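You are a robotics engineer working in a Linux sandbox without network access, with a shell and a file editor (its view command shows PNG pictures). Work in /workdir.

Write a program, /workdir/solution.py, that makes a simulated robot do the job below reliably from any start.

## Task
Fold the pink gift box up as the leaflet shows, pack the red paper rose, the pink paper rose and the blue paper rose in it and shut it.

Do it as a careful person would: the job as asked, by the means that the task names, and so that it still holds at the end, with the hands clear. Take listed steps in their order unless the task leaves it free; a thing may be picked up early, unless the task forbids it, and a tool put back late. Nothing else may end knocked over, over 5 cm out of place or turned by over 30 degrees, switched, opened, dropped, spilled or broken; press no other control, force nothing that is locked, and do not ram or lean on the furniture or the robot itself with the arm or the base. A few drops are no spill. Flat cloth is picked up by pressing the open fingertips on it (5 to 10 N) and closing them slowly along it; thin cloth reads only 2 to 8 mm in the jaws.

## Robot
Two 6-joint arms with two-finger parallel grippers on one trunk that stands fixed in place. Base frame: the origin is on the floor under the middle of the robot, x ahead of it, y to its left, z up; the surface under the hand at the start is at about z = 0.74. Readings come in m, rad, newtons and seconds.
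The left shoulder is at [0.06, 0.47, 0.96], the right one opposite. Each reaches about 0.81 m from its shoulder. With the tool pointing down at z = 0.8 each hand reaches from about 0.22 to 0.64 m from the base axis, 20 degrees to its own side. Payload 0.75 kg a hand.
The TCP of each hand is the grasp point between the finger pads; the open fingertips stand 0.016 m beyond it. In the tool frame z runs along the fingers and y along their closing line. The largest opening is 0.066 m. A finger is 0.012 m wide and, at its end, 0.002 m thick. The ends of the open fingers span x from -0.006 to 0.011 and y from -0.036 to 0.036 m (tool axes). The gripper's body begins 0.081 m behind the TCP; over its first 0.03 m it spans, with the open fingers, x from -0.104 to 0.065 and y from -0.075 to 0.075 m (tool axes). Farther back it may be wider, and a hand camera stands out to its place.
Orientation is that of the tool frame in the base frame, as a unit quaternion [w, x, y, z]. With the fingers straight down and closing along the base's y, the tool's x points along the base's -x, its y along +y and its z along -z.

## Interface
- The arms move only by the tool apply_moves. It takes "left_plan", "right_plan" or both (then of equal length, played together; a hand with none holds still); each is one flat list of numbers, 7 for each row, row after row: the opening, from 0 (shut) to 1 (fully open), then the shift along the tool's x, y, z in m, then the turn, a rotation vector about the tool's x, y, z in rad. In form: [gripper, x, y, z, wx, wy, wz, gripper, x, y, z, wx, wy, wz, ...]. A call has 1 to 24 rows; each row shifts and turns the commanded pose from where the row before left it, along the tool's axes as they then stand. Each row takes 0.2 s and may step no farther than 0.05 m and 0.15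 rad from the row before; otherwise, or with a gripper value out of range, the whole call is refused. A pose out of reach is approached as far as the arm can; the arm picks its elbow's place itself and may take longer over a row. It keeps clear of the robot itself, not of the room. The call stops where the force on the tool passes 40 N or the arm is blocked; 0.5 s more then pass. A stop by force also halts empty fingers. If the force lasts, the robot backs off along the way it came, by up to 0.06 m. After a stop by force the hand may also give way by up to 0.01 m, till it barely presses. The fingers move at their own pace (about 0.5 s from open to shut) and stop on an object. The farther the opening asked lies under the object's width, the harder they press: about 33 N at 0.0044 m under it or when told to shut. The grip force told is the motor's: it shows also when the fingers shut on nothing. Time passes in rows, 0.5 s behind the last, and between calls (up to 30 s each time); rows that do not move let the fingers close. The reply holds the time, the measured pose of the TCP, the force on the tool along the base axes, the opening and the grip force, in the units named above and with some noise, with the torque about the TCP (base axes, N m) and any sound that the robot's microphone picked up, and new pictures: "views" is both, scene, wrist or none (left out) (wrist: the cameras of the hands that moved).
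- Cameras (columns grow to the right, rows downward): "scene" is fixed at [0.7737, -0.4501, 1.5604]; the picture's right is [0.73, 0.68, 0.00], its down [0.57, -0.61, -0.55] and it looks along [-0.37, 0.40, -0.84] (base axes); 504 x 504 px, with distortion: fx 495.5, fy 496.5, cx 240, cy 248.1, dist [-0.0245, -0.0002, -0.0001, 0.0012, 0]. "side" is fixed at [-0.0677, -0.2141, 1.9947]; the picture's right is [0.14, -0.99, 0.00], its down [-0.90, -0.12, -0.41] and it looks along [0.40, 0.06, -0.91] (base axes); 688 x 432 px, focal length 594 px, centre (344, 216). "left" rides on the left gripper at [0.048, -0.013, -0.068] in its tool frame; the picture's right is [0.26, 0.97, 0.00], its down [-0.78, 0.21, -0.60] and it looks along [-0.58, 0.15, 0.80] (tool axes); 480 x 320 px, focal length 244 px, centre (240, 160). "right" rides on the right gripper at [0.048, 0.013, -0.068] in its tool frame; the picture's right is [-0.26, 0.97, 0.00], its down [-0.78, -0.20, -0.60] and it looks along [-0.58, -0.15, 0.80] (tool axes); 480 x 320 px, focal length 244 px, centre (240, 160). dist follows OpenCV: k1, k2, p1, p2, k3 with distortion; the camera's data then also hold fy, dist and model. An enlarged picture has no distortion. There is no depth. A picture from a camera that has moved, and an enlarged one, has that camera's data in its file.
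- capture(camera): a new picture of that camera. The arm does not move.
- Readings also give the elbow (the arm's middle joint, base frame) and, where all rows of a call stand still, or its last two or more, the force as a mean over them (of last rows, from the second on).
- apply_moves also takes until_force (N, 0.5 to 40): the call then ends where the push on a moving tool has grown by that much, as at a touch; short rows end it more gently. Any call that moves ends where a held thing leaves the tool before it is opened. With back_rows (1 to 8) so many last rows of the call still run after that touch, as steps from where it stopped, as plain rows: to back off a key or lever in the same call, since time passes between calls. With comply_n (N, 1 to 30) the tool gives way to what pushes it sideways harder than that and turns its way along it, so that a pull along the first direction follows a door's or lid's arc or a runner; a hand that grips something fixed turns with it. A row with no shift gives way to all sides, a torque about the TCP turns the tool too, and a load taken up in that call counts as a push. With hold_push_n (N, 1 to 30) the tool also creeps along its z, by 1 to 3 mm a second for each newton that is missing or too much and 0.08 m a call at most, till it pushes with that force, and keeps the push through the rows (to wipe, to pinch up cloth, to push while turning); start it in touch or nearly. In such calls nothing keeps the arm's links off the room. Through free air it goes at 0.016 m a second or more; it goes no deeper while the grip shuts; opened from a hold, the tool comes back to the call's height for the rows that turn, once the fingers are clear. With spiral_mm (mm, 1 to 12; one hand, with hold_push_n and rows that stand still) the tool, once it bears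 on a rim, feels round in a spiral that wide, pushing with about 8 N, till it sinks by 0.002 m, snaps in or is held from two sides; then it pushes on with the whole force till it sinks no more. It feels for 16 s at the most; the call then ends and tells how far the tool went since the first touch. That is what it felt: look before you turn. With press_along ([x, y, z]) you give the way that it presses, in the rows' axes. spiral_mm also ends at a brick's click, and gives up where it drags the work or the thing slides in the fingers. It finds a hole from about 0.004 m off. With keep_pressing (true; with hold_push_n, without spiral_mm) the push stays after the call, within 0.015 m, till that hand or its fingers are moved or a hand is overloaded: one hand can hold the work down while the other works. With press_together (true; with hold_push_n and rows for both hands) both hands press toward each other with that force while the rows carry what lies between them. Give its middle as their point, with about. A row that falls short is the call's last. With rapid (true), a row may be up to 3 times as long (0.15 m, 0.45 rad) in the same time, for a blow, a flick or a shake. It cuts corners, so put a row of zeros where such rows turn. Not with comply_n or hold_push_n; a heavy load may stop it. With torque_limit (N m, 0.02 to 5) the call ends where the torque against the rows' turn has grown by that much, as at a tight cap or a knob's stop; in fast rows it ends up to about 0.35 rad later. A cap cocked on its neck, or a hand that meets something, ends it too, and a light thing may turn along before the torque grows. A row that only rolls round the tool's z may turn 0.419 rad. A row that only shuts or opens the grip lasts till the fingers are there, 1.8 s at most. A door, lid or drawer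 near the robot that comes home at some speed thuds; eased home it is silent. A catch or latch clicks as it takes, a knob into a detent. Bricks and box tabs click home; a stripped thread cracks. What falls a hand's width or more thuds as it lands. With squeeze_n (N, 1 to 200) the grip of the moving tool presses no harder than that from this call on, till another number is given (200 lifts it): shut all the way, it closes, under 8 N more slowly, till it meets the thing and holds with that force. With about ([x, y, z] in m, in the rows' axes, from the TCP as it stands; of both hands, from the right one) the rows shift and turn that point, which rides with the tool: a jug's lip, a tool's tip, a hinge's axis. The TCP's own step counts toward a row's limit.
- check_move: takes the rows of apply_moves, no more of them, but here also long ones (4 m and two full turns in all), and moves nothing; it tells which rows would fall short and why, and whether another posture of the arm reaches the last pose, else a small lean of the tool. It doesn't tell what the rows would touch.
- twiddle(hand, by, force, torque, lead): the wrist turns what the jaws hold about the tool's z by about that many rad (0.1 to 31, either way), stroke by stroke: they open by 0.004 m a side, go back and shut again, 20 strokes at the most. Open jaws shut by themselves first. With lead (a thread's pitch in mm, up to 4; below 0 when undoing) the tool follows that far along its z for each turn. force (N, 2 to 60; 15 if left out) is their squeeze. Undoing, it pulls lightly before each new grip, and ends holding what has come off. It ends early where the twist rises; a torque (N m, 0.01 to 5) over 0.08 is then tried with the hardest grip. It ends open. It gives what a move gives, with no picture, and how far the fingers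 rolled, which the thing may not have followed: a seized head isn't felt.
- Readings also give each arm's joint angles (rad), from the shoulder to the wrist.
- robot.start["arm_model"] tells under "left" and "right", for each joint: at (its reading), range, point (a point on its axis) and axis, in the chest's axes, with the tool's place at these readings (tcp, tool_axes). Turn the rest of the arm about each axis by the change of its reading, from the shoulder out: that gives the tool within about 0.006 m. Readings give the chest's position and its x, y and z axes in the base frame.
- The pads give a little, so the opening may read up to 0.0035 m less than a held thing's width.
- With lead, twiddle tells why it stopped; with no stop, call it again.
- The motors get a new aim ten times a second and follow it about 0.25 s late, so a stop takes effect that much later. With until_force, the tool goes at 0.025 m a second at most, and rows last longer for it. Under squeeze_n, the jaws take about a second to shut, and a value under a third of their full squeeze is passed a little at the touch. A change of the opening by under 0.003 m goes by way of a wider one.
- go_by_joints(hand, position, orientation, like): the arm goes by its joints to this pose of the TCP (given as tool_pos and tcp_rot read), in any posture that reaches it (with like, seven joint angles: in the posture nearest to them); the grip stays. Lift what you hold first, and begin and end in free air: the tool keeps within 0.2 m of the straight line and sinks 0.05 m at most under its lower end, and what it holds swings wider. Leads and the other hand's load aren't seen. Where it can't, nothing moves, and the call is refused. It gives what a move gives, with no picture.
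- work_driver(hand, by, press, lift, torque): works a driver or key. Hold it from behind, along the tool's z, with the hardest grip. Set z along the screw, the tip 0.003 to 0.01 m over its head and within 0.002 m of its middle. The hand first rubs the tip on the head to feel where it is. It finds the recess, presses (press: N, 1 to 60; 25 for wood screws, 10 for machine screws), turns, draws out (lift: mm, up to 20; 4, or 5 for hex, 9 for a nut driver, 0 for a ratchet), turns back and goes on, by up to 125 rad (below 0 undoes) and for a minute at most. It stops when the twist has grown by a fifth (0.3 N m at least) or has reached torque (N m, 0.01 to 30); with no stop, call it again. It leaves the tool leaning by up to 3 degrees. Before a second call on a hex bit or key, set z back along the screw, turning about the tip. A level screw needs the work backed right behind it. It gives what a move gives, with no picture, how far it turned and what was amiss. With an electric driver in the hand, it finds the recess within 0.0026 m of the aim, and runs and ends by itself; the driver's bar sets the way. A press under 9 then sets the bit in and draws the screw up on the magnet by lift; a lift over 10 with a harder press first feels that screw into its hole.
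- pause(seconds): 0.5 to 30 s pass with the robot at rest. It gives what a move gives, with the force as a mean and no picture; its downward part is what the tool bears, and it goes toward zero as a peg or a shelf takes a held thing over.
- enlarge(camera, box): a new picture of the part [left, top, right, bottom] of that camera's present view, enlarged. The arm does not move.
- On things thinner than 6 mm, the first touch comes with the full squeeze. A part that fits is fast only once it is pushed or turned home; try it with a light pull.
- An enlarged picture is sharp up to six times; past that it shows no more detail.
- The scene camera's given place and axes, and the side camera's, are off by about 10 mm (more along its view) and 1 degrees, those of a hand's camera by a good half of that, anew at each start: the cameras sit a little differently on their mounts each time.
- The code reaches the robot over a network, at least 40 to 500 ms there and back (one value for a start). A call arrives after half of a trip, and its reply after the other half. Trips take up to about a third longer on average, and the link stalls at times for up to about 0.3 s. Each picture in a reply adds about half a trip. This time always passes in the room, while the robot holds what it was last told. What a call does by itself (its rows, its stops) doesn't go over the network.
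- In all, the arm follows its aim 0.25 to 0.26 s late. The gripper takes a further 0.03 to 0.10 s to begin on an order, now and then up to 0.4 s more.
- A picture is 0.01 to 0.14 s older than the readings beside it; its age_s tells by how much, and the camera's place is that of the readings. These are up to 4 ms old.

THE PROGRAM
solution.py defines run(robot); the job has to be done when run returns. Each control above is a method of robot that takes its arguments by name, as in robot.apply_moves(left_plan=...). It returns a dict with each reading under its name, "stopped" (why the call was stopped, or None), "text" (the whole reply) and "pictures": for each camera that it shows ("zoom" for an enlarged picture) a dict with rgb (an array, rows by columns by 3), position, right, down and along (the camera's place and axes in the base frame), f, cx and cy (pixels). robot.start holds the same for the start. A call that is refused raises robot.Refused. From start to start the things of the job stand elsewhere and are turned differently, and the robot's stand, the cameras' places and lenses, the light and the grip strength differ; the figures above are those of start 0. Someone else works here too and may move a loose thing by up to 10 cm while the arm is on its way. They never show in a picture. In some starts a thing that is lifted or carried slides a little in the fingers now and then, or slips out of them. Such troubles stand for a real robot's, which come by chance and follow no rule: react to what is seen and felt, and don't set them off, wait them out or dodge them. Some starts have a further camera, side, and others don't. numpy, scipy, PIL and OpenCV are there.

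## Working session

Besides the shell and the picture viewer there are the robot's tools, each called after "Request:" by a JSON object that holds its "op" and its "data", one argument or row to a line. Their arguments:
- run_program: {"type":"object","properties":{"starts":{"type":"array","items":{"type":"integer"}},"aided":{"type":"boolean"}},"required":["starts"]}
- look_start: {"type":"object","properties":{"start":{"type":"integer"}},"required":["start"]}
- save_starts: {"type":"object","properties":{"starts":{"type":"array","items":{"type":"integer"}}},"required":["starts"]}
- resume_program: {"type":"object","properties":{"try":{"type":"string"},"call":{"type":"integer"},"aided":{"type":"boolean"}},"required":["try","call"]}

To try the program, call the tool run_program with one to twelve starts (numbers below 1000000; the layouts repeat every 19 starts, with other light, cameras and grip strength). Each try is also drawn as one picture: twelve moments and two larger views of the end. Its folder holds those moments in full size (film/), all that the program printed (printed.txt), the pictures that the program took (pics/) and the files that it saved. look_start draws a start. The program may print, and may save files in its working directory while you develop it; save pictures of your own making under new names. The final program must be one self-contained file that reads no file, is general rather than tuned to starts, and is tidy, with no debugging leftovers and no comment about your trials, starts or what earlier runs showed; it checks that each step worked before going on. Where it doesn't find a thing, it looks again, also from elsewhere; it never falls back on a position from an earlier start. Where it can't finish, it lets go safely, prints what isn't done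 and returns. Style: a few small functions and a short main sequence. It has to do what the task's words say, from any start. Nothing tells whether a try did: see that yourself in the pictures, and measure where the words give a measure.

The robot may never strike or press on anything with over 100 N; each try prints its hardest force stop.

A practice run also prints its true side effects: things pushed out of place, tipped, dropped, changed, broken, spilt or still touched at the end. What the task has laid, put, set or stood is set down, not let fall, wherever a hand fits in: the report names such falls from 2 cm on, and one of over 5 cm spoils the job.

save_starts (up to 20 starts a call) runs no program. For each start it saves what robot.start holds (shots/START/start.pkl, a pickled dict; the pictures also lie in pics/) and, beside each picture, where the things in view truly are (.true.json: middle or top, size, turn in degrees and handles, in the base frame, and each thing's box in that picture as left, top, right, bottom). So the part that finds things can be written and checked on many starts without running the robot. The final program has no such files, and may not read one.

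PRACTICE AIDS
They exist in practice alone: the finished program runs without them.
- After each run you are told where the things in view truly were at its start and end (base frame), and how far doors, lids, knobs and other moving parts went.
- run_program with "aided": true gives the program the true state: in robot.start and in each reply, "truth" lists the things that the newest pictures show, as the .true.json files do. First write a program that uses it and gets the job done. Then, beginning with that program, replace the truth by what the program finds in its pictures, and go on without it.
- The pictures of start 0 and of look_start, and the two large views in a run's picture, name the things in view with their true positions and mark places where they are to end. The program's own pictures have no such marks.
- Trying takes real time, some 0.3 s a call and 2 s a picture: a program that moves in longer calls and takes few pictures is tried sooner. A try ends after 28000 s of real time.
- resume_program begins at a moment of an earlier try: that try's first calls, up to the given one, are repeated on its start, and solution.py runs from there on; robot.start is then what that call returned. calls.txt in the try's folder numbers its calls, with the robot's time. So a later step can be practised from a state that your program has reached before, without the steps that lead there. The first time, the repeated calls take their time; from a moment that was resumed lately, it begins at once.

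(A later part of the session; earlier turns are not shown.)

View /workdir/tmp/leaf.png

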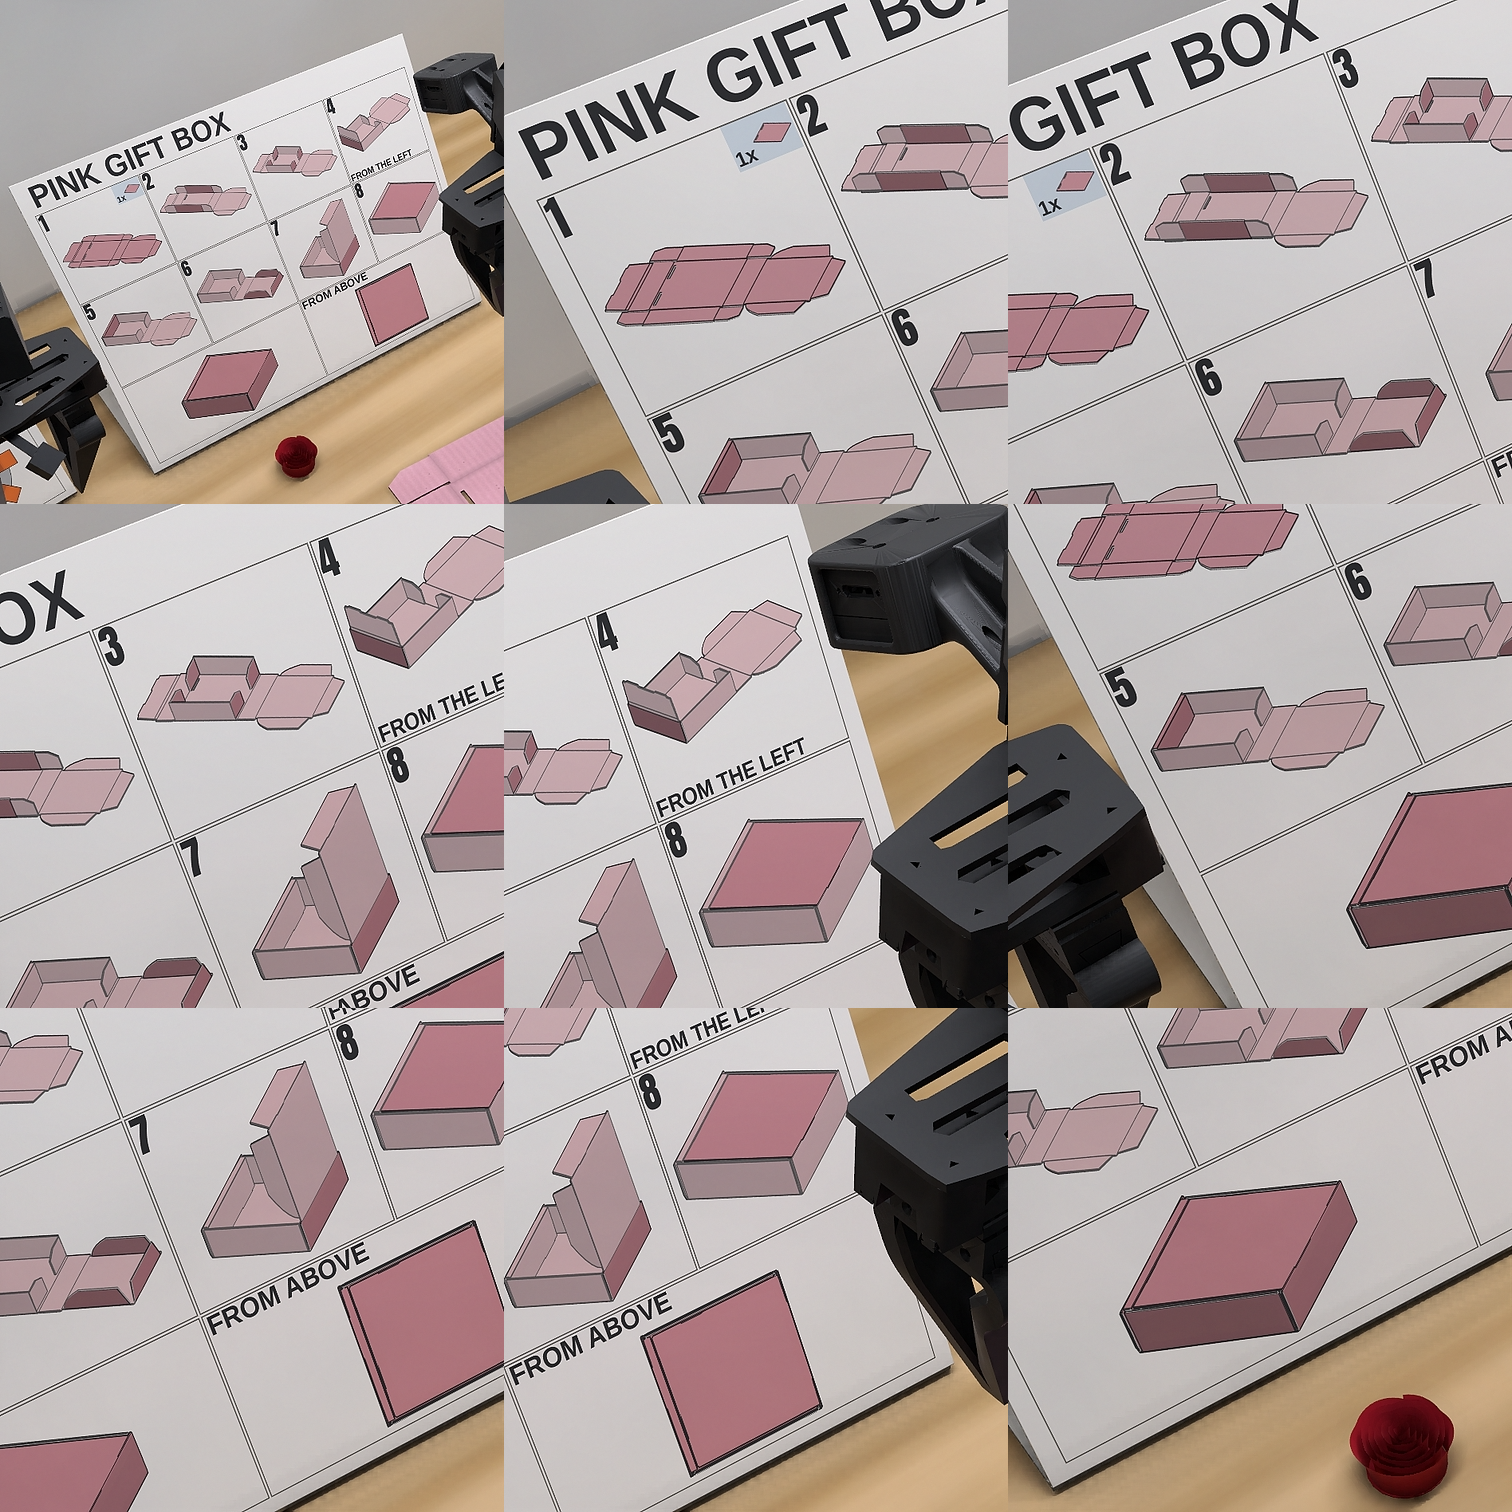

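```bash
cd /workdir; cat > solution.py <<'EOF'
import numpy as np
from scipy.spatial.transform import Rotation as Rot
def pose(r,h):
    q=r[h+'_tcp_rot']; return np.array(r[h+'_tool_pos']), Rot.from_quat([q[1],q[2],q[3],q[0]]).as_matrix()
def rows(p,R,p1,R1,g,n):
    out=[];rv=Rot.from_matrix(R.T@R1).as_rotvec()/n
    for i in range(n):
        out+= [g]+list(R.T@(p1-p)/n)+list(rv); R=R@Rot.from_rotvec(rv).as_matrix()
    return [float(x) for x in out]
def run(robot):
    r=robot.start
    D=np.diag([-1.,1,-1])
    pl,Rl=pose(r,'left'); pr,Rr=pose(r,'right')
    r=robot.apply_moves(left_plan=rows(pl,Rl,np.array([0.36,0.25,1.0]),D,1,12), right_plan=rows(pr,Rr,np.array([0.3,-0.55,1.0]),D,0,12),views='both')
    print(r['text'])
    print(r.keys())
    print([t['name'] for t in r['truth']])
    for t in r['truth']: print(t)
    for box in ([250,180,490,330],[250,190,365,262],[250,245,365,317],[330,180,445,252],[330,240,445,312],[390,170,505,242],[390,225,505,297]):
        r = robot.enlarge(camera='side', box=box)
    for box in ([80,195,320,435],[150,200,235,285],[200,200,285,285],[110,270,195,355],[170,290,255,375],[85,350,170,435],[135,350,220,435]):
        r = robot.enlarge(camera='scene', box=box)
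    for i in range(3):
        r=robot.apply_moves(left_plan=[1,0,0,0,0,0,0]*3)
        print(r['text'])
EOF
```

```text
(no output)
```

Request:
{"op": "run_program", "data": {
  "starts": [0],
  "aided": true
}}

```text
start 0: the program ran to its end; ended at 11 s after 18 calls; force stops 0; side effects: none; picture: runs/003_start0/film.png
truly, at the start (base frame, m): pink gift box middle [0.386, -0.134, 0.741], turned -158.0 degrees; paper rose middle [0.442, 0.074, 0.753], turned -66.0 degrees; pink gift box inside top [0.387, -0.136, 0.743], turned -158.0 degrees; paper rose middle [0.301, 0.122, 0.754], turned -75.0 degrees; paper rose middle [0.585, 0.011, 0.754], turned 98.0 degrees; pink gift box back wall middle [0.424, -0.225, 0.741], turned to -0.0 degrees (shut 90.0, open 0.0); pink gift box right side middle [0.3, -0.17, 0.741], turned to 0.0 degrees (shut 90.0, open 0.0); pink gift box right back ear middle [0.338, -0.26, 0.741], turned to 0.0 degrees (shut 90.0, open 0.0); pink gift box left side middle [0.472, -0.099, 0.741], turned to 0.0 degrees (shut 90.0, open 0.0); pink gift box left back ear middle [0.509, -0.189, 0.741], turned to 0.0 degrees (shut 90.0, open 0.0); pink gift box front wall middle [0.349, -0.043, 0.741], turned to -0.0 degrees (shut 90.0, open 0.0); pink gift box right front ear middle [0.262, -0.077, 0.741], turned to -0.0 degrees (shut 90.0, open 0.0); pink gift box lid middle [0.459, -0.311, 0.741], turned to 0.0 degrees (shut 90.0, open 0.0); pink gift box wall top middle [0.339, -0.02, 0.741], turned to 0.0 degrees (shut 90.0, open 0.0); pink gift box right lid wing middle [0.383, -0.345, 0.741], turned to 0.0 degrees (shut 90.0, open 0.0); glue applicator middle [0.47, 0.225, 0.804], turned -90.0 degrees
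truly, at the end (base frame, m): pink gift box middle [0.386, -0.134, 0.741], turned -158.0 degrees; paper rose middle [0.442, 0.074, 0.753], turned -66.0 degrees; pink gift box inside top [0.387, -0.136, 0.743], turned -158.0 degrees; paper rose middle [0.301, 0.122, 0.754], turned -75.0 degrees; paper rose middle [0.585, 0.011, 0.754], turned 98.0 degrees; glue applicator middle [0.47, 0.225, 0.804], turned -90.0 degrees; fringed pompom middle [0.34, 0.25, 0.751], turned 90.0 degrees; dotted tin lid middle [0.425, 0.375, 0.752], turned -90.0 degrees; pink gift box right lid wing middle [0.383, -0.345, 0.741], turned to 0.0 degrees (shut 90.0, open 0.0); loop petal middle [0.329, 0.5, 0.751], turned -6.0 degrees; pink gift box inner wall middle [0.33, 0.003, 0.741], turned to 0.0 degrees (shut 90.0, open 0.0); pink gift box lid flap middle [0.493, -0.393, 0.741], turned to 0.0 degrees (shut 90.0, open 0.0); pink gift box left front ear middle [0.434, -0.006, 0.741], turned to -0.0 degrees (shut 90.0, open 0.0); pink gift box wall top middle [0.339, -0.02, 0.741], turned to 0.0 degrees (shut 90.0, open 0.0); loop petal middle [0.499, 0.5, 0.751], turned 5.0 degrees; pink gift box lid middle [0.459, -0.311, 0.741], turned to 0.0 degrees (shut 90.0, open 0.0)
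truly, parts that move: pink gift box back wall turns from 90 (shut) to 0 (open) degrees: -0 at the start, -0 to -0 on the way, -0 at the end; pink gift box right side turns from 90 (shut) to 0 (open) degrees: 0 at the start, 0 to 0 on the way, 0 at the end; pink gift box right back ear turns from 90 (shut) to 0 (open) degrees: 0 at the start, 0 to 0 on the way, 0 at the end; pink gift box left side turns from 90 (shut) to 0 (open) degrees: 0 at the start, 0 to 0 on the way, 0 at the end; pink gift box left back ear turns from 90 (shut) to 0 (open) degrees: 0 at the start, 0 to 0 on the way, 0 at the end; pink gift box front wall turns from 90 (shut) to 0 (open) degrees: -0 at the start, -0 to -0 on the way, -0 at the end; pink gift box right front ear turns from 90 (shut) to 0 (open) degrees: -0 at the start, -0 to -0 on the way, -0 at the end; pink gift box lid turns from 90 (shut) to 0 (open) degrees: 0 at the start, 0 to 0 on the way, 0 at the end
002, 1.0, 0.002]
left_force: [4.3, -3.8, -0.1]
left_mean force: [4.11, -3.12, 0.52]
left_wrist_torque: [0.09, 0.05, 0.0]
left_opening: 0.0658
left_gripper_force: 0.0
left_joint angles: [0.634, 0.07, 0.0, 1.698, 0.003, 1.386, 0.635]
left_elbow: [0.122, 0.4213, 1.255]
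right_tool_pos: [0.2984, -0.5486, 0.9964]
right_tcp_rot: [-0.002, 0.001, 1.0, 0.009]
right_force: [-0.3, 0.1, -1.2]
right_mean force: [0.14, 0.3, -1.37]
right_wrist_torque: [-0.08, -0.09, 0.02]
right_opening: 0.0001
right_gripper_force: 25.7
right_joint angles: [-0.33, -0.325, 0.0, 2.121, 0.014, 1.356, -0.332]
right_elbow: [0.0238, -0.458, 1.2636]
left joints allow a turn about the tool's z of: [3.665, -2.443]
chest position: [-0.0, -0.0, 0.96]
chest axes: [[1.0, 0.0, 0.0], [0.0, 1.0, 0.0], [0.0, 0.0, 1.0]]
clock: 9.7
left_tool_pos: [0.3596, 0.249, 0.9968]
left_tcp_rot: [-0.005, -0.002, 1.0, 0.002]
left_force: [4.0, -1.9, 1.8]
left_mean force: [4.0, -2.99, 0.4]
left_wrist_torque: [0.1, 0.04, -0.03]
left_opening: 0.0658
left_gripper_force: 0.1
left_joint angles: [0.634, 0.068, 0.0, 1.698, 0.003, 1.384, 0.635]
left_elbow: [0.1229, 0.4201, 1.2536]
right_tool_pos: [0.2985, -0.5486, 0.9965]
right_tcp_rot: [-0.002, 0.001, 1.0, 0.009]
right_force: [0.6, -0.1, -0.9]
right_mean force: [0.36, -0.11, -1.16]
right_wrist_torque: [-0.07, -0.07, -0.01]
right_opening: 0.0001
right_gripper_force: 26.2
right_joint angles: [-0.33, -0.325, 0.0, 2.121, 0.014, 1.356, -0.332]
right_elbow: [0.0238, -0.458, 1.2636]
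left joints allow a turn about the tool's z of: [3.665, -2.443]
chest position: [-0.0, -0.0, 0.96]
chest axes: [[1.0, 0.0, 0.0], [0.0, 1.0, 0.0], [0.0, 0.0, 1.0]]
clock: 10.9
left_tool_pos: [0.3595, 0.2491, 0.9969]
left_tcp_rot: [-0.005, -0.002, 1.0, 0.002]
left_force: [4.9, -2.7, 0.0]
left_mean force: [3.99, -2.83, 0.17]
left_wrist_torque: [0.06, 0.07, -0.01]
left_opening: 0.0658
left_gripper_force: 0.0
left_joint angles: [0.634, 0.068, 0.0, 1.7, 0.003, 1.384, 0.635]
left_elbow: [0.1229, 0.4201, 1.2536]
right_tool_pos: [0.2985, -0.5486, 0.9966]
right_tcp_rot: [-0.002, 0.001, 1.0, 0.009]
right_force: [0.1, 0.1, -1.3]
right_mean force: [0.14, -0.01, -1.03]
right_wrist_torque: [-0.08, -0.07, 0.0]
right_opening: 0.0001
right_gripper_force: 25.4
right_joint angles: [-0.33, -0.325, 0.0, 2.121, 0.014, 1.356, -0.332]
right_elbow: [0.0238, -0.458, 1.2636]
left joints allow a turn about the tool's z of: [3.665, -2.443]
chest position: [-0.0, -0.0, 0.96]
chest axes: [[1.0, 0.0, 0.0], [0.0, 1.0, 0.0], [0.0, 0.0, 1.0]]
```

```bash
cd /workdir; ls runs/003_start0/pics | tr '\n' ' '; cat > tile.py <<'EOF'
import sys
from PIL import Image, ImageDraw
def tile(fs,out,cols=3,scale=1.0,label=True):
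    ims=[Image.open(f).convert('RGB') if isinstance(f,str) else f for f in fs]
    ims=[im.resize((int(im.width*scale),int(im.height*scale)),Image.LANCZOS) for im in ims]
    w=max(i.width for i in ims);h=max(i.height for i in ims)
    W=Image.new('RGB',(w*min(cols,len(ims)),h*((len(ims)+cols-1)//cols)))
    for j,im in enumerate(ims):
        if label and isinstance(fs[j],str): ImageDraw.Draw(im).text((3,3),fs[j].split('/')[-1][:-4],fill=(255,255,0))
        W.paste(im,((j%cols)*w,(j//cols)*h))
    W.save(out)
if __name__=='__main__':
    tile(sys.argv[4:],sys.argv[1],int(sys.argv[2]),float(sys.argv[3]))
EOF
python3 tile.py tmp/a.png 2 1 $(ls runs/003_start0/pics/*zoom.png | head -7) runs/003_start0/pics/001_side.png; grep "^{" runs/003_start0/printed.txt | grep -E "flap|wing|inner|front ear"
```

```text
000_left.json 000_left.png 000_right.json 000_right.png 000_scene.json 000_scene.png 000_side.json 000_side.png 001_left.json 001_left.png 001_right.json 001_right.png 001_scene.json 001_scene.png 002_zoom.json 002_zoom.png 003_zoom.json 003_zoom.png 004_zoom.json 004_zoom.png 005_zoom.json 005_zoom.png 006_zoom.json 006_zoom.png 007_zoom.json 007_zoom.png 008_zoom.json 008_zoom.png 009_zoom.json 009_zoom.png 010_zoom.json 010_zoom.png 011_zoom.json 011_zoom.png 012_zoom.json 012_zoom.png 013_zoom.json 013_zoom.png 014_zoom.json 014_zoom.png 015_zoom.json 015_zoom.png {'name': 'pink gift box right lid wing', 'centre': [0.383, -0.345, 0.741], 'handles': [[0.377, -0.358, 0.741]], 'moves': 'turns', 'axis': [-0.38, 0.92, 0.0], 'pivot': [0.397, -0.337, 0.741], 'now': 0.0, 'shut_open': [90.0, 0.0]}
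{'name': 'pink gift box inner wall', 'centre': [0.33, 0.003, 0.741], 'handles': [[0.325, 0.014, 0.741]], 'moves': 'turns', 'axis': [0.92, 0.38, 0.0], 'pivot': [0.338, -0.017, 0.741], 'now': 0.0, 'shut_open': [90.0, 0.0]}
{'name': 'pink gift box lid flap', 'centre': [0.493, -0.393, 0.741], 'handles': [[0.497, -0.402, 0.741]], 'moves': 'turns', 'axis': [-0.92, -0.38, 0.0], 'pivot': [0.486, -0.377, 0.741], 'now': 0.0, 'shut_open': [90.0, 0.0]}
{'name': 'pink gift box left front ear', 'centre': [0.434, -0.006, 0.741], 'handles': [[0.418, 0.01, 0.741]], 'moves': 'turns', 'axis': [0.92, 0.38, 0.0], 'pivot': [0.445, -0.031, 0.741], 'now': -0.0, 'shut_open': [90.0, 0.0]}Traceback (most recent call last):
  File "/workdir/tile.py", line 13, in <module>
    tile(sys.argv[4:],sys.argv[1],int(sys.argv[2]),float(sys.argv[3]))
    ~~~~^^^^^^^^^^^^^^^^^^^^^^^^^^^^^^^^^^^^^^^^^^^^^^^^^^^^^^^^^^^^^^
  File "/workdir/tile.py", line 4, in tile
    ims=[Image.open(f).convert('RGB') if isinstance(f,str) else f for f in fs]
         ~~~~~~~~~~^^^
    fp = builtins.open(filename, "rb")
FileNotFoundError: [Errno 2] No such file or directory: 'runs/003_start0/pics/001_side.png'
```

View /workdir/tmp/a.png

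```text
The path /workdir/tmp/a.png does not exist. Please provide a valid path.
```

```bash
cd /workdir; python3 tile.py tmp/a.png 2 1 $(ls runs/003_start0/pics/*zoom.png | head -7) runs/003_start0/pics/001_right.png
```

```text
(no output)
```

View /workdir/tmp/a.png

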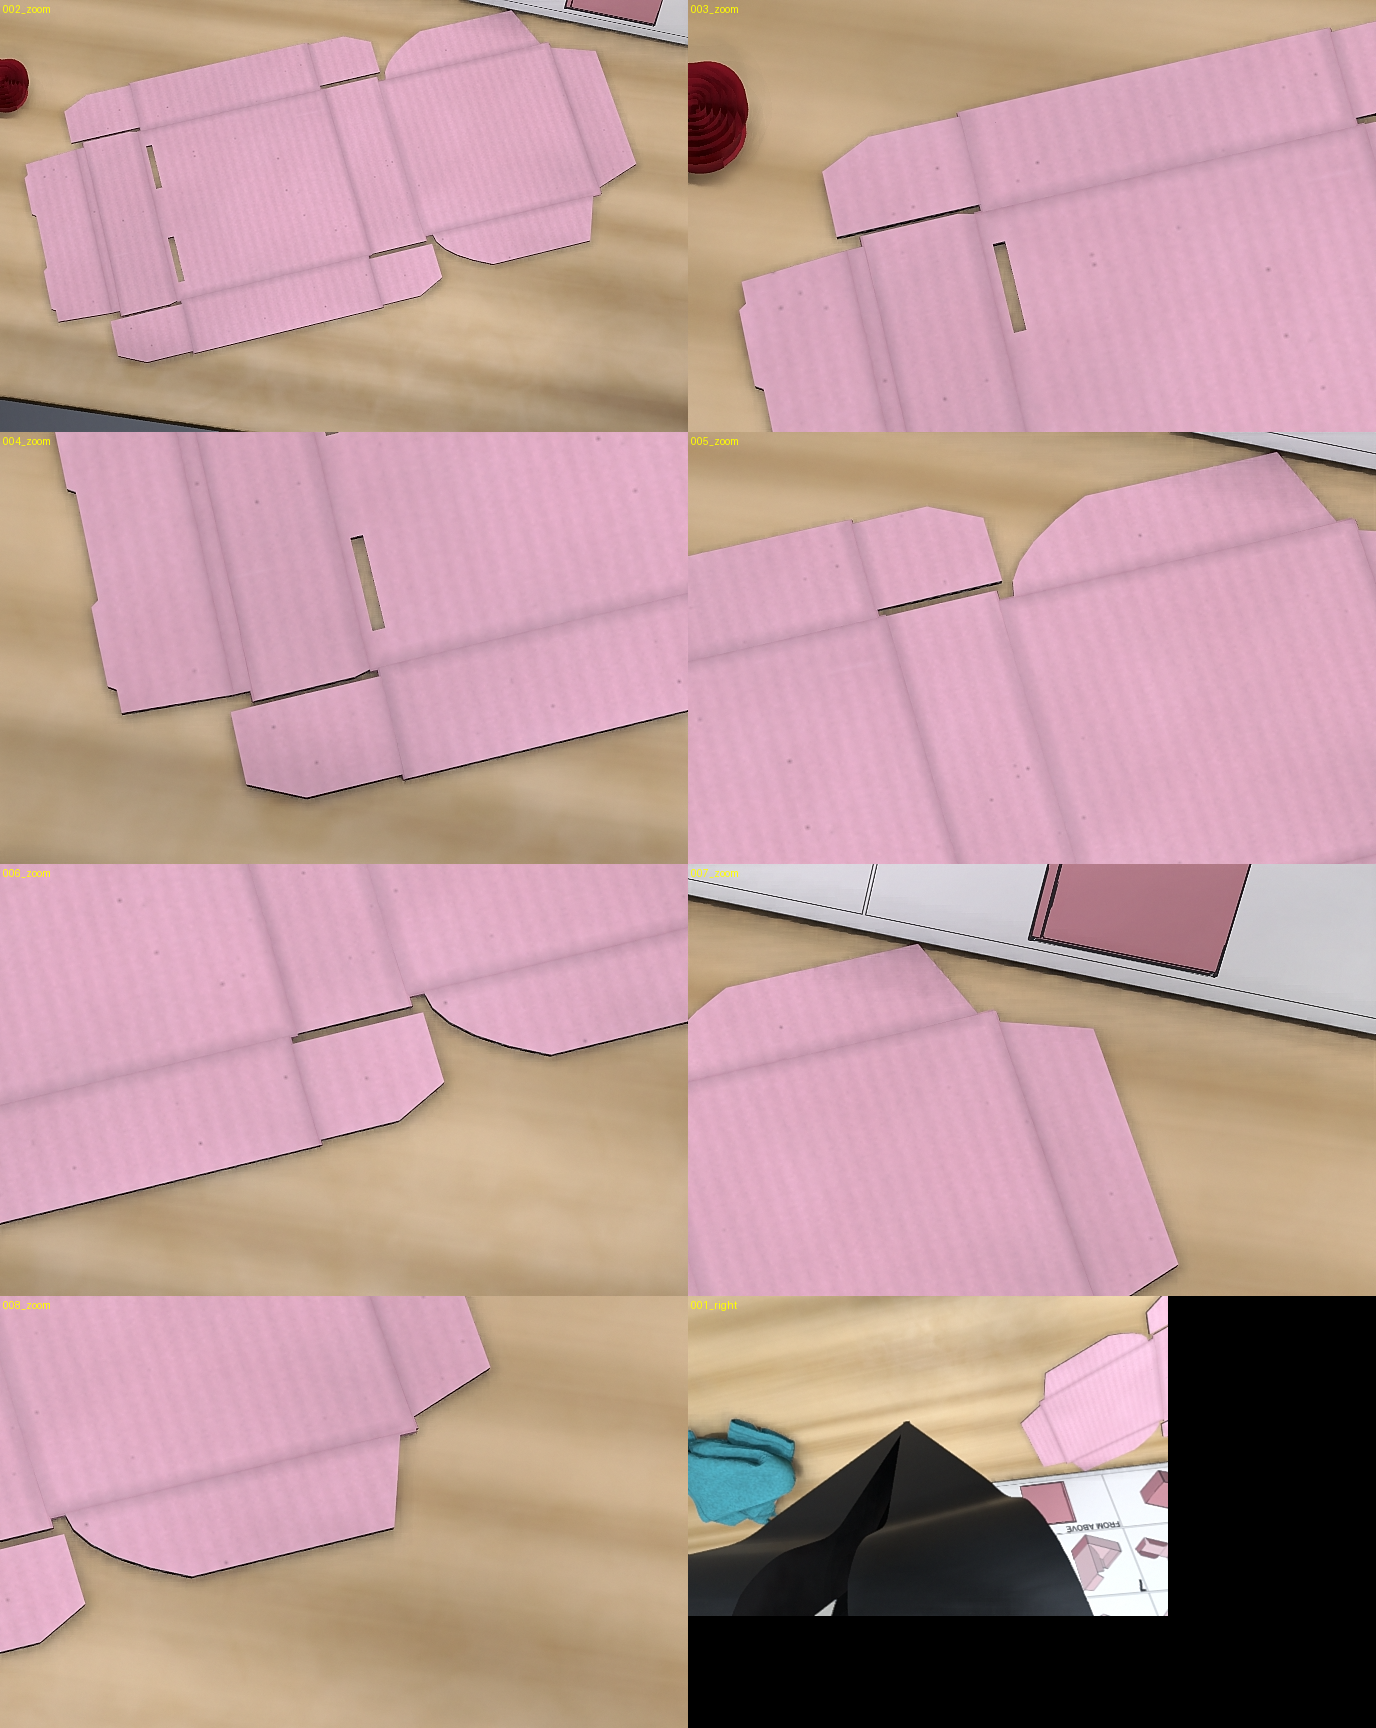

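```bash
cd /workdir; cat > geom.py <<'EOF'
import json,numpy as np,collections
acc=collections.defaultdict(list)
for i in range(19):
    d={}
    for c in ['scene','side','left','right']:
        for t in json.load(open(f'shots/{i}/pics/000_{c}.true.json'))['things']:
            if 'pink' in t['name']: d[t['name'][14:]]=t
    c=np.array(d['']['centre'][:2]); 
    P=np.array([d[k]['pivot'][:2] for k in ['front wall','wall top','inner wall','back wall','lid','lid flap'] if k in d]+[c])
    u,s,vt=np.linalg.svd(P-P.mean(0)); Y=vt[0]*np.sign(vt[0][1]); X=np.array([Y[1],-Y[0]])
    if i==0: print(np.degrees(np.arctan2(X[1],X[0])),c)
    for k,t in d.items():
        for key in ['pivot','centre']:
            if key in t: acc[k,key].append([(np.array(t[key][:2])-c)@X,(np.array(t[key][:2])-c)@Y,t[key][2]])
        if 'handles' in t: acc[k,'h'].append([(np.array(t['handles'][0][:2])-c)@X,(np.array(t['handles'][0][:2])-c)@Y,0])
for k in sorted(acc): print(k,len(acc[k]),np.round(np.mean(acc[k],0)*1000,1),np.round(np.std(acc[k],0)*1000,1)[:2])
EOF
python3 geom.py; cat runs/003_start0/pics/002_zoom.json
```

```text
22.433585699926432 [ 0.386 -0.134]
('', 'centre') 19 [  0.   0. 741.] [0. 0.]
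('back wall', 'centre') 17 [ 1.00e-01 -9.81e+01  7.41e+02] [0.5 0.4]
('back wall', 'pivot') 17 [ 1.00e-01 -7.64e+01  7.41e+02] [0.4 0.4]
('front wall', 'centre') 19 [  0.   98.5 741. ] [0.4 0.4]
('front wall', 'pivot') 19 [-1.00e-01  7.67e+01  7.41e+02] [0.3 0.5]
('inner wall', 'centre') 16 [-3.000e-01  1.478e+02  7.410e+02] [0.5 0.4]
('inner wall', 'h') 16 [ -0.2 160.7   0. ] [0.4 0.5]
('inner wall', 'pivot') 16 [  0.  126.4 741. ] [0.2 0.6]
('left back ear', 'centre') 7 [ 92.9 -97.5 741. ] [0.4 0.5]
('left back ear', 'h') 7 [  84.4 -115.5    0. ] [0.3 0.3]
('left back ear', 'pivot') 7 [ 93.9 -73.3 741. ] [0.3 0.4]
('left front ear', 'centre') 12 [ 92.9 100.5 741. ] [0.4 0.5]
('left front ear', 'h') 12 [ 84.  121.3   0. ] [0.4 0.5]
('left front ear', 'pivot') 12 [ 93.5  73.4 741. ] [0.4 0.5]
('left side', 'centre') 15 [9.32e+01 1.00e-01 7.41e+02] [0.3 0.5]
('left side', 'pivot') 15 [7.16e+01 1.00e-01 7.41e+02] [0.4 0.3]
('lid', 'centre') 4 [  -0.  -191.3  741. ] [0.2 0.2]
('lid', 'pivot') 4 [  -0. -120.  741.] [0.2 0.3]
('right back ear', 'centre') 16 [-92.7 -97.7 741. ] [0.5 0.4]
('right back ear', 'h') 16 [ -88.7 -115.7    0. ] [0.4 0.5]
('right back ear', 'pivot') 16 [-93.6 -73.2 741. ] [0.4 0.4]
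('right front ear', 'centre') 17 [-93.1 100.3 741. ] [0.4 0.5]
('right front ear', 'h') 17 [-88.8 121.1   0. ] [0.4 0.5]
('right front ear', 'pivot') 17 [-93.7  73.2 741. ] [0.4 0.4]
('right lid wing', 'centre') 6 [ -83.4 -194.1  741. ] [0.4 0.6]
('right lid wing', 'h') 6 [ -94.  -203.8    0. ] [0.4 0.4]
('right lid wing', 'pivot') 6 [ -66.7 -191.3  741. ] [0.4 0.6]
('right side', 'centre') 19 [-9.31e+01 -1.00e-01  7.41e+02] [0.4 0.5]
('right side', 'pivot') 19 [-7.13e+01  1.00e-01  7.41e+02] [0.4 0.4]
('wall top', 'centre') 18 [-1.000e-01  1.231e+02  7.410e+02] [0.4 0.5]
('wall top', 'pivot') 18 [  0.  119.7 741. ] [0.4 0.4]
{"position": [-0.0677, -0.2141, 1.9947], "right": [0.1363, -0.9907, 0.0], "down": [-0.9043, -0.1245, -0.4083], "along": [0.4045, 0.0557, -0.9128], "f": 1701.2, "cx": 269.5, "cy": 104.2, "age_s": 0.097}
```

```bash
cd /workdir; cat > rect.py <<'EOF'
import json,numpy as np,cv2
from scipy.optimize import least_squares
def cam(f):
    c=json.load(open(f)); return c
def back(c,uv,z):
    d=np.array(c['along'])+np.array(c['right'])*(uv[0]-c['cx'])/c['f']+np.array(c['down'])*(uv[1]-c['cy'])/c['f']
    p=np.array(c['position']); return p+d*(z-p[2])/d[2]
# points read in 003..008
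pts={3:dict(earLF=[(149,238),(134,171),(180,137),(270,117),(292,206)],sideL=[(269,111),(643,29)],fw=[(172,237),(292,211)],iw=[(172,246),(53,281),(57,304),(51,309),(67,386),(75,389)],slot=[(305,243),(317,241),(338,330),(326,333)]),
4:dict(iw=[(67,57),(75,60),(98,168),(92,175),(108,254),(116,257),(122,281),(250,259)],fw=[(253,269),(379,238)],earRF=[(231,280),(246,352),(307,365),(402,343),(378,245)],sideR=[(403,347)],slot=[(351,105),(363,103),(385,196),(372,198)]),
5:dict(sideL=[(164,87)],earLB=[(166,90),(238,74),(296,86),(313,149),(190,177)],bw=[(191,183),(308,159)],wing=[(311,168),(326,164),(325,149),(336,122),(360,92),(398,63),(589,20),(646,88)],lid=[(666,87)]),
6:dict(sideR=[(321,281)],earRB=[(292,180),(423,149),(444,218),(400,256),(321,276)],bw=[(298,170),(412,142)],wing=[(410,133),(425,130),(432,144),(460,165),(500,181),(551,191)]),
7:dict(wing=[(39,123),(230,79),(289,148)],lid=[(309,146)],flap=[(312,158),(405,164),(490,401)]),
8:dict(flap=[(490,71),(414,120)],lid=[(417,134)],wing=[(400,139),(394,231),(192,281),(66,221)])}
out={}
for k,d in pts.items():
    c=cam(f'runs/003_start0/pics/00{k}_zoom.json')
    for n,l in d.items():
        out[k,n]=np.array([back(c,p,0.7425)[:2] for p in l])
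o=(out[3,'sideL'][0]+out[5,'sideL'][0]+out[4,'sideR'][0]+out[6,'sideR'][0])/4
Y=(out[3,'sideL'][0]-out[5,'sideL'][0]+out[4,'sideR'][0]-out[6,'sideR'][0]);Y/=np.linalg.norm(Y);X=np.array([Y[1],-Y[0]])
print(o,np.degrees(np.arctan2(X[1],X[0])))
for k,v in out.items(): print(k,np.round(np.c_[(v-o)@X,(v-o)@Y]*1000,1).tolist())
EOF
python3 rect.py; python3 tile.py tmp/a.png 3 1 $(ls runs/003_start0/pics/*zoom.png | tail -7) runs/003_start0/pics/001_scene.png runs/003_start0/pics/001_left.png
```

```text
[ 0.4105531  -0.13478752] 21.841326671634672
(3, 'earLF') [[75.1, 130.5], [104.0, 130.6], [113.8, 110.5], [113.7, 74.9], [74.9, 74.6]]
(3, 'sideL') [[116.3, 74.8], [115.5, -75.2]]
(3, 'fw') [[73.4, 121.9], [72.8, 75.0]]
(3, 'iw') [[69.7, 122.6], [66.5, 169.4], [56.9, 169.7], [55.4, 172.2], [23.4, 172.2], [21.5, 169.5]]
(3, 'slot') [[58.6, 73.0], [58.3, 68.4], [20.8, 68.5], [20.7, 73.2]]
(4, 'iw') [[23.3, 172.2], [21.4, 169.5], [-22.5, 169.2], [-24.7, 171.9], [-56.0, 171.9], [-57.8, 169.3], [-67.3, 168.9], [-70.4, 121.8]]
(4, 'fw') [[-74.4, 121.5], [-74.1, 74.2]]
(4, 'earRF') [[-76.6, 130.2], [-104.4, 130.5], [-114.5, 110.1], [-114.8, 74.9], [-76.6, 75.1]]
(4, 'sideR') [[-116.3, 74.8]]
(4, 'slot') [[-21.1, 72.9], [-21.4, 68.3], [-58.9, 68.4], [-58.4, 73.3]]
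(5, 'sideL') [[116.3, -75.2]]
(5, 'earLB') [[114.8, -75.6], [114.8, -104.9], [104.2, -125.6], [76.2, -124.8], [76.2, -75.2]]
(5, 'bw') [[73.6, -75.0], [72.5, -121.8]]
(5, 'wing') [[68.5, -121.9], [68.8, -128.0], [75.1, -129.3], [85.3, -136.6], [95.6, -149.3], [104.2, -167.3], [104.2, -246.0], [70.1, -258.8]]
(5, 'lid') [[68.6, -266.5]]
(6, 'sideR') [[-116.3, -74.4]]
(6, 'earRB') [[-76.1, -74.4], [-76.2, -125.0], [-104.0, -125.0], [-114.1, -105.2], [-114.5, -74.9]]
(6, 'bw') [[-72.9, -77.6], [-72.6, -121.8]]
(6, 'wing') [[-69.0, -122.1], [-69.2, -127.8], [-75.1, -128.8], [-85.6, -136.6], [-95.2, -149.2], [-103.5, -166.5]]
(7, 'wing') [[104.1, -167.3], [104.5, -246.1], [69.8, -259.5]]
(7, 'lid') [[68.7, -267.4]]
(7, 'flap') [[63.4, -266.9], [52.1, -301.5], [-51.0, -301.0]]
(8, 'flap') [[-50.6, -301.1], [-62.6, -266.7]]
(8, 'lid') [[-68.3, -266.0]]
(8, 'wing') [[-68.7, -259.1], [-103.0, -245.3], [-103.6, -166.4], [-69.6, -127.7]]
```

View /workdir/tmp/a.png

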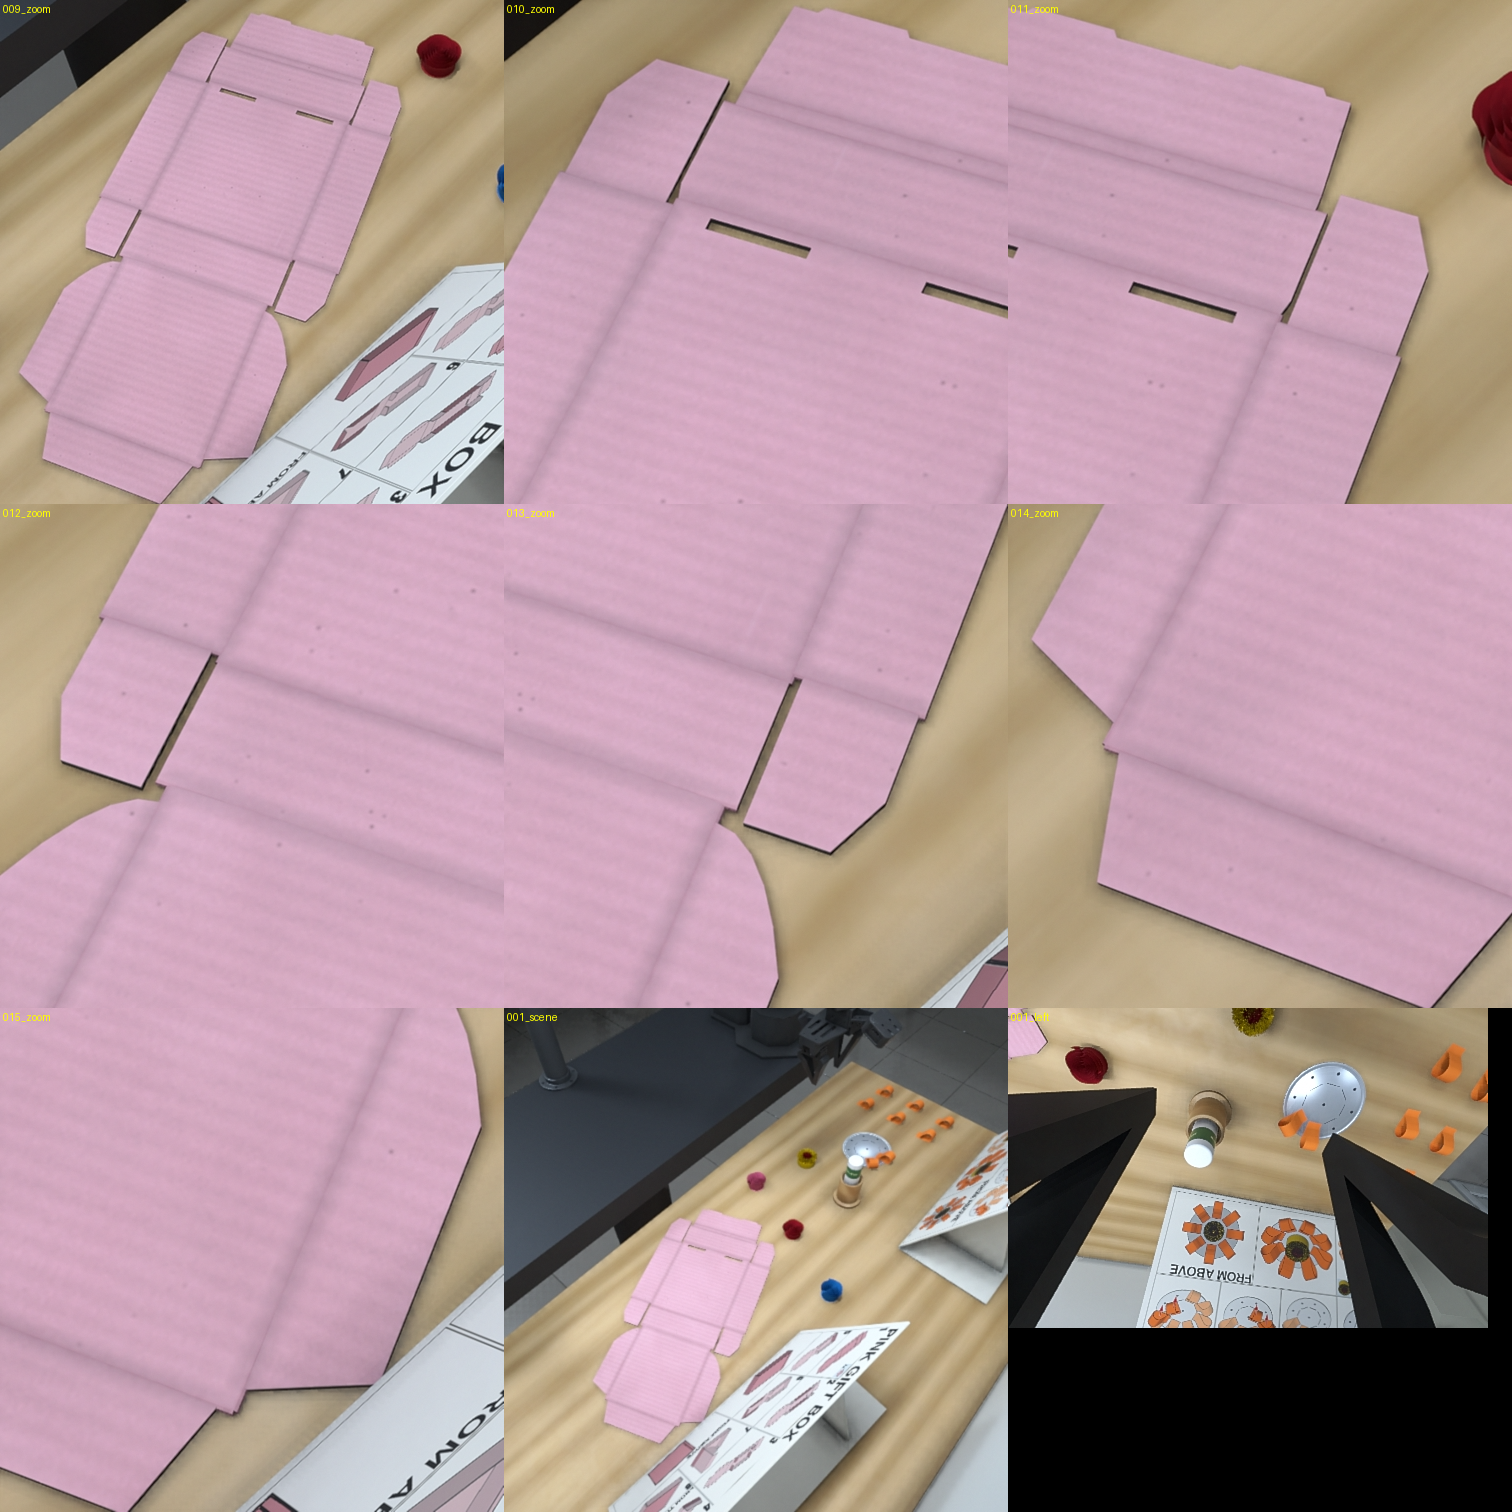

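```bash
cd /workdir; mkdir -p dev
cat > dev/lib.py <<'EOF'
import numpy as np, pickle, time
from scipy.spatial.transform import Rotation as Rot
np.set_printoptions(precision=4,suppress=True,linewidth=200)
def rv(v): return Rot.from_rotvec(v).as_matrix()
def lg(R): return Rot.from_matrix(R).as_rotvec()
def Rz(d): return rv([0,0,np.radians(d)])
def Rx(d): return rv([np.radians(d),0,0])
def Ry(d): return rv([0,np.radians(d),0])
DOWN=np.diag([-1.,1,-1])
def pose(r,h):
    q=r[h+'_tcp_rot']; return np.array(r[h+'_tool_pos']), Rot.from_quat([q[1],q[2],q[3],q[0]]).as_matrix()
LOG=open('log.txt','w')
def log(*a): print(*a,file=LOG,flush=True)
class Rig:
    def __init__(s,robot):
        s.robot=robot; s.r=robot.start; s.rec=[]
        s.aim={h:pose(s.r,h) for h in ('left','right')}
        s.g={h:min(1,max(0,s.r[h+'_opening']/0.066)) for h in s.aim}
        s.truth={}; s.take(s.r)
    def take(s,r,tag=''):
        if 'left_tool_pos' in r: s.r=r
        for t in r.get('truth',[]): s.truth[t['name'].replace('pink gift box','').strip()]=t
        s.rec.append(dict(tag=tag,aim=dict(s.aim),**{k:(v if k!='pictures' else {c:{a:b for a,b in p.items() if a!='rgb'} for c,p in v.items()}) for k,v in r.items()}))
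        return r
    def save(s): pickle.dump(s.rec,open('rec.pkl','wb'))
    def pose(s,h): return pose(s.r,h)
    def go(s,step=0.03,turn=0.1,views='none',kw={},**paths):
        """paths: hand -> list of (p,R[,g]); same length for both."""
        n=len(next(iter(paths.values()))); rows={h:[] for h in paths}; aims={h:[] for h in paths}
        cur={h:s.aim[h] for h in paths}
        for i in range(n):
            k=1
            for h in paths:
                w=paths[h][i]; k=max(k,int(np.ceil(max(np.linalg.norm(w[0]-cur[h][0])/step,np.linalg.norm(lg(cur[h][1].T@w[1]))/turn)-1e-6)))
            for h in paths:
                w=paths[h][i]; p,R=cur[h]; dp=(w[0]-p)/k; dr=lg(R.T@w[1])/k
                if len(w)>2: s.g[h]=w[2]
                for j in range(k):
                    rows[h].append([s.g[h],*(R.T@dp),*dr]); p=p+dp; R=R@rv(dr); aims[h].append((p,R))
                cur[h]=(p,R)
        N=len(next(iter(rows.values())))
        for a in range(0,N,24):
            r=s.robot.apply_moves(views=views if a+24>=N else 'none',**kw,**{h+'_plan':[float(x) for row in rows[h][a:a+24] for x in row] for h in paths})
            for h in paths: s.aim[h]=aims[h][min(N,a+24)-1]
            s.take(r)
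            if r['stopped']: log('STOPPED',r['stopped']); break
        return r
    def joints(s,h,p,R,like=None):
        q=Rot.from_matrix(R).as_quat()
        kw={} if like is None else dict(like=list(map(float,like)))
        r=s.robot.go_by_joints(hand=h,position=[float(x) for x in p],orientation=[float(q[3]),*map(float,q[:3])],**kw)
        s.aim[h]=(np.array(p,float),R); return s.take(r)
    def cap(s,c,tag=''): return s.take(s.robot.capture(camera=c),tag)['pictures'][c]
    def zoom(s,c,P,half,tag=''):
        pic=s.robot.start['pictures'][c]; d=np.array(P)-pic['position']; z=d@pic['along']
        u,v=pic['cx']+pic['f']*(d@pic['right'])/z,pic['cy']+pic['f']*(d@pic['down'])/z; H,W=pic['rgb'].shape[:2]; a=half*pic['f']/z; b=a*H/W
        u=np.clip(u,a,W-a); v=np.clip(v,b,H-b)
        return s.take(s.robot.enlarge(camera=c,box=[int(u-a),int(v-b),int(u+a),int(v+b)]),tag)['pictures']['zoom']
    def err(s,h):
        p,R=s.pose(h); return np.round((p-s.aim[h][0])*1000,1), np.round(np.degrees(lg(R@s.aim[h][1].T)),1)
    def angles(s): return {k:t['now'] for k,t in s.truth.items() if 'now' in t and abs(t['now'])>0.5}
    def box(s):
        t=s.truth['']; a=s.truth.get('back wall',s.truth.get('front wall'))
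        return np.array([t['centre'][0],t['centre'][1],0.74]),Rz(t['yaw']-180)
EOF
cat > dev/e1.py <<'EOF'
def run(robot):
    g=Rig(robot)
    P=np.array([0.33,-0.08,0.93])
    g.go(left=[(np.array([0.3,0.4,1.0]),DOWN)],right=[(P,DOWN,1)])
    for R,o in ((DOWN,1),(Rz(45)@DOWN,1),(Rz(-45)@DOWN,1),(Rz(-90)@DOWN,0),(DOWN,0)):
        g.go(right=[(P,R,o),(P,R,o),(P,R,o)]); log(g.err('right'))
        g.zoom('scene',P+[0,0,0.09],0.17); g.zoom('scene',P+[0,0,0.02],0.07)
    g.save()
EOF
cat dev/lib.py dev/e1.py > solution.py; cat shots/10/pics/000_scene.json shots/13/pics/000_scene.json
```

```text
{"position": [0.2814, -1.1464, 1.5665], "right": [0.9912, -0.1324, 0.0], "down": [-0.0793, -0.5933, -0.8011], "along": [0.1061, 0.794, -0.5985], "f": 681.6, "cx": 240.0, "cy": 248.1, "fy": 682.9, "dist": [-0.0245, -0.0002, -0.0001, 0.0012, 0], "model": "radial", "age_s": 0.063}{"position": [-0.3617, 0.6038, 1.5133], "right": [-0.6791, -0.7341, 0.0], "down": [-0.401, 0.3709, -0.8376], "along": [0.6149, -0.5688, -0.5462], "f": 681.6, "cx": 240.0, "cy": 248.1, "fy": 682.9, "dist": [-0.0245, -0.0002, -0.0001, 0.0012, 0], "model": "radial", "age_s": 0.113}
```

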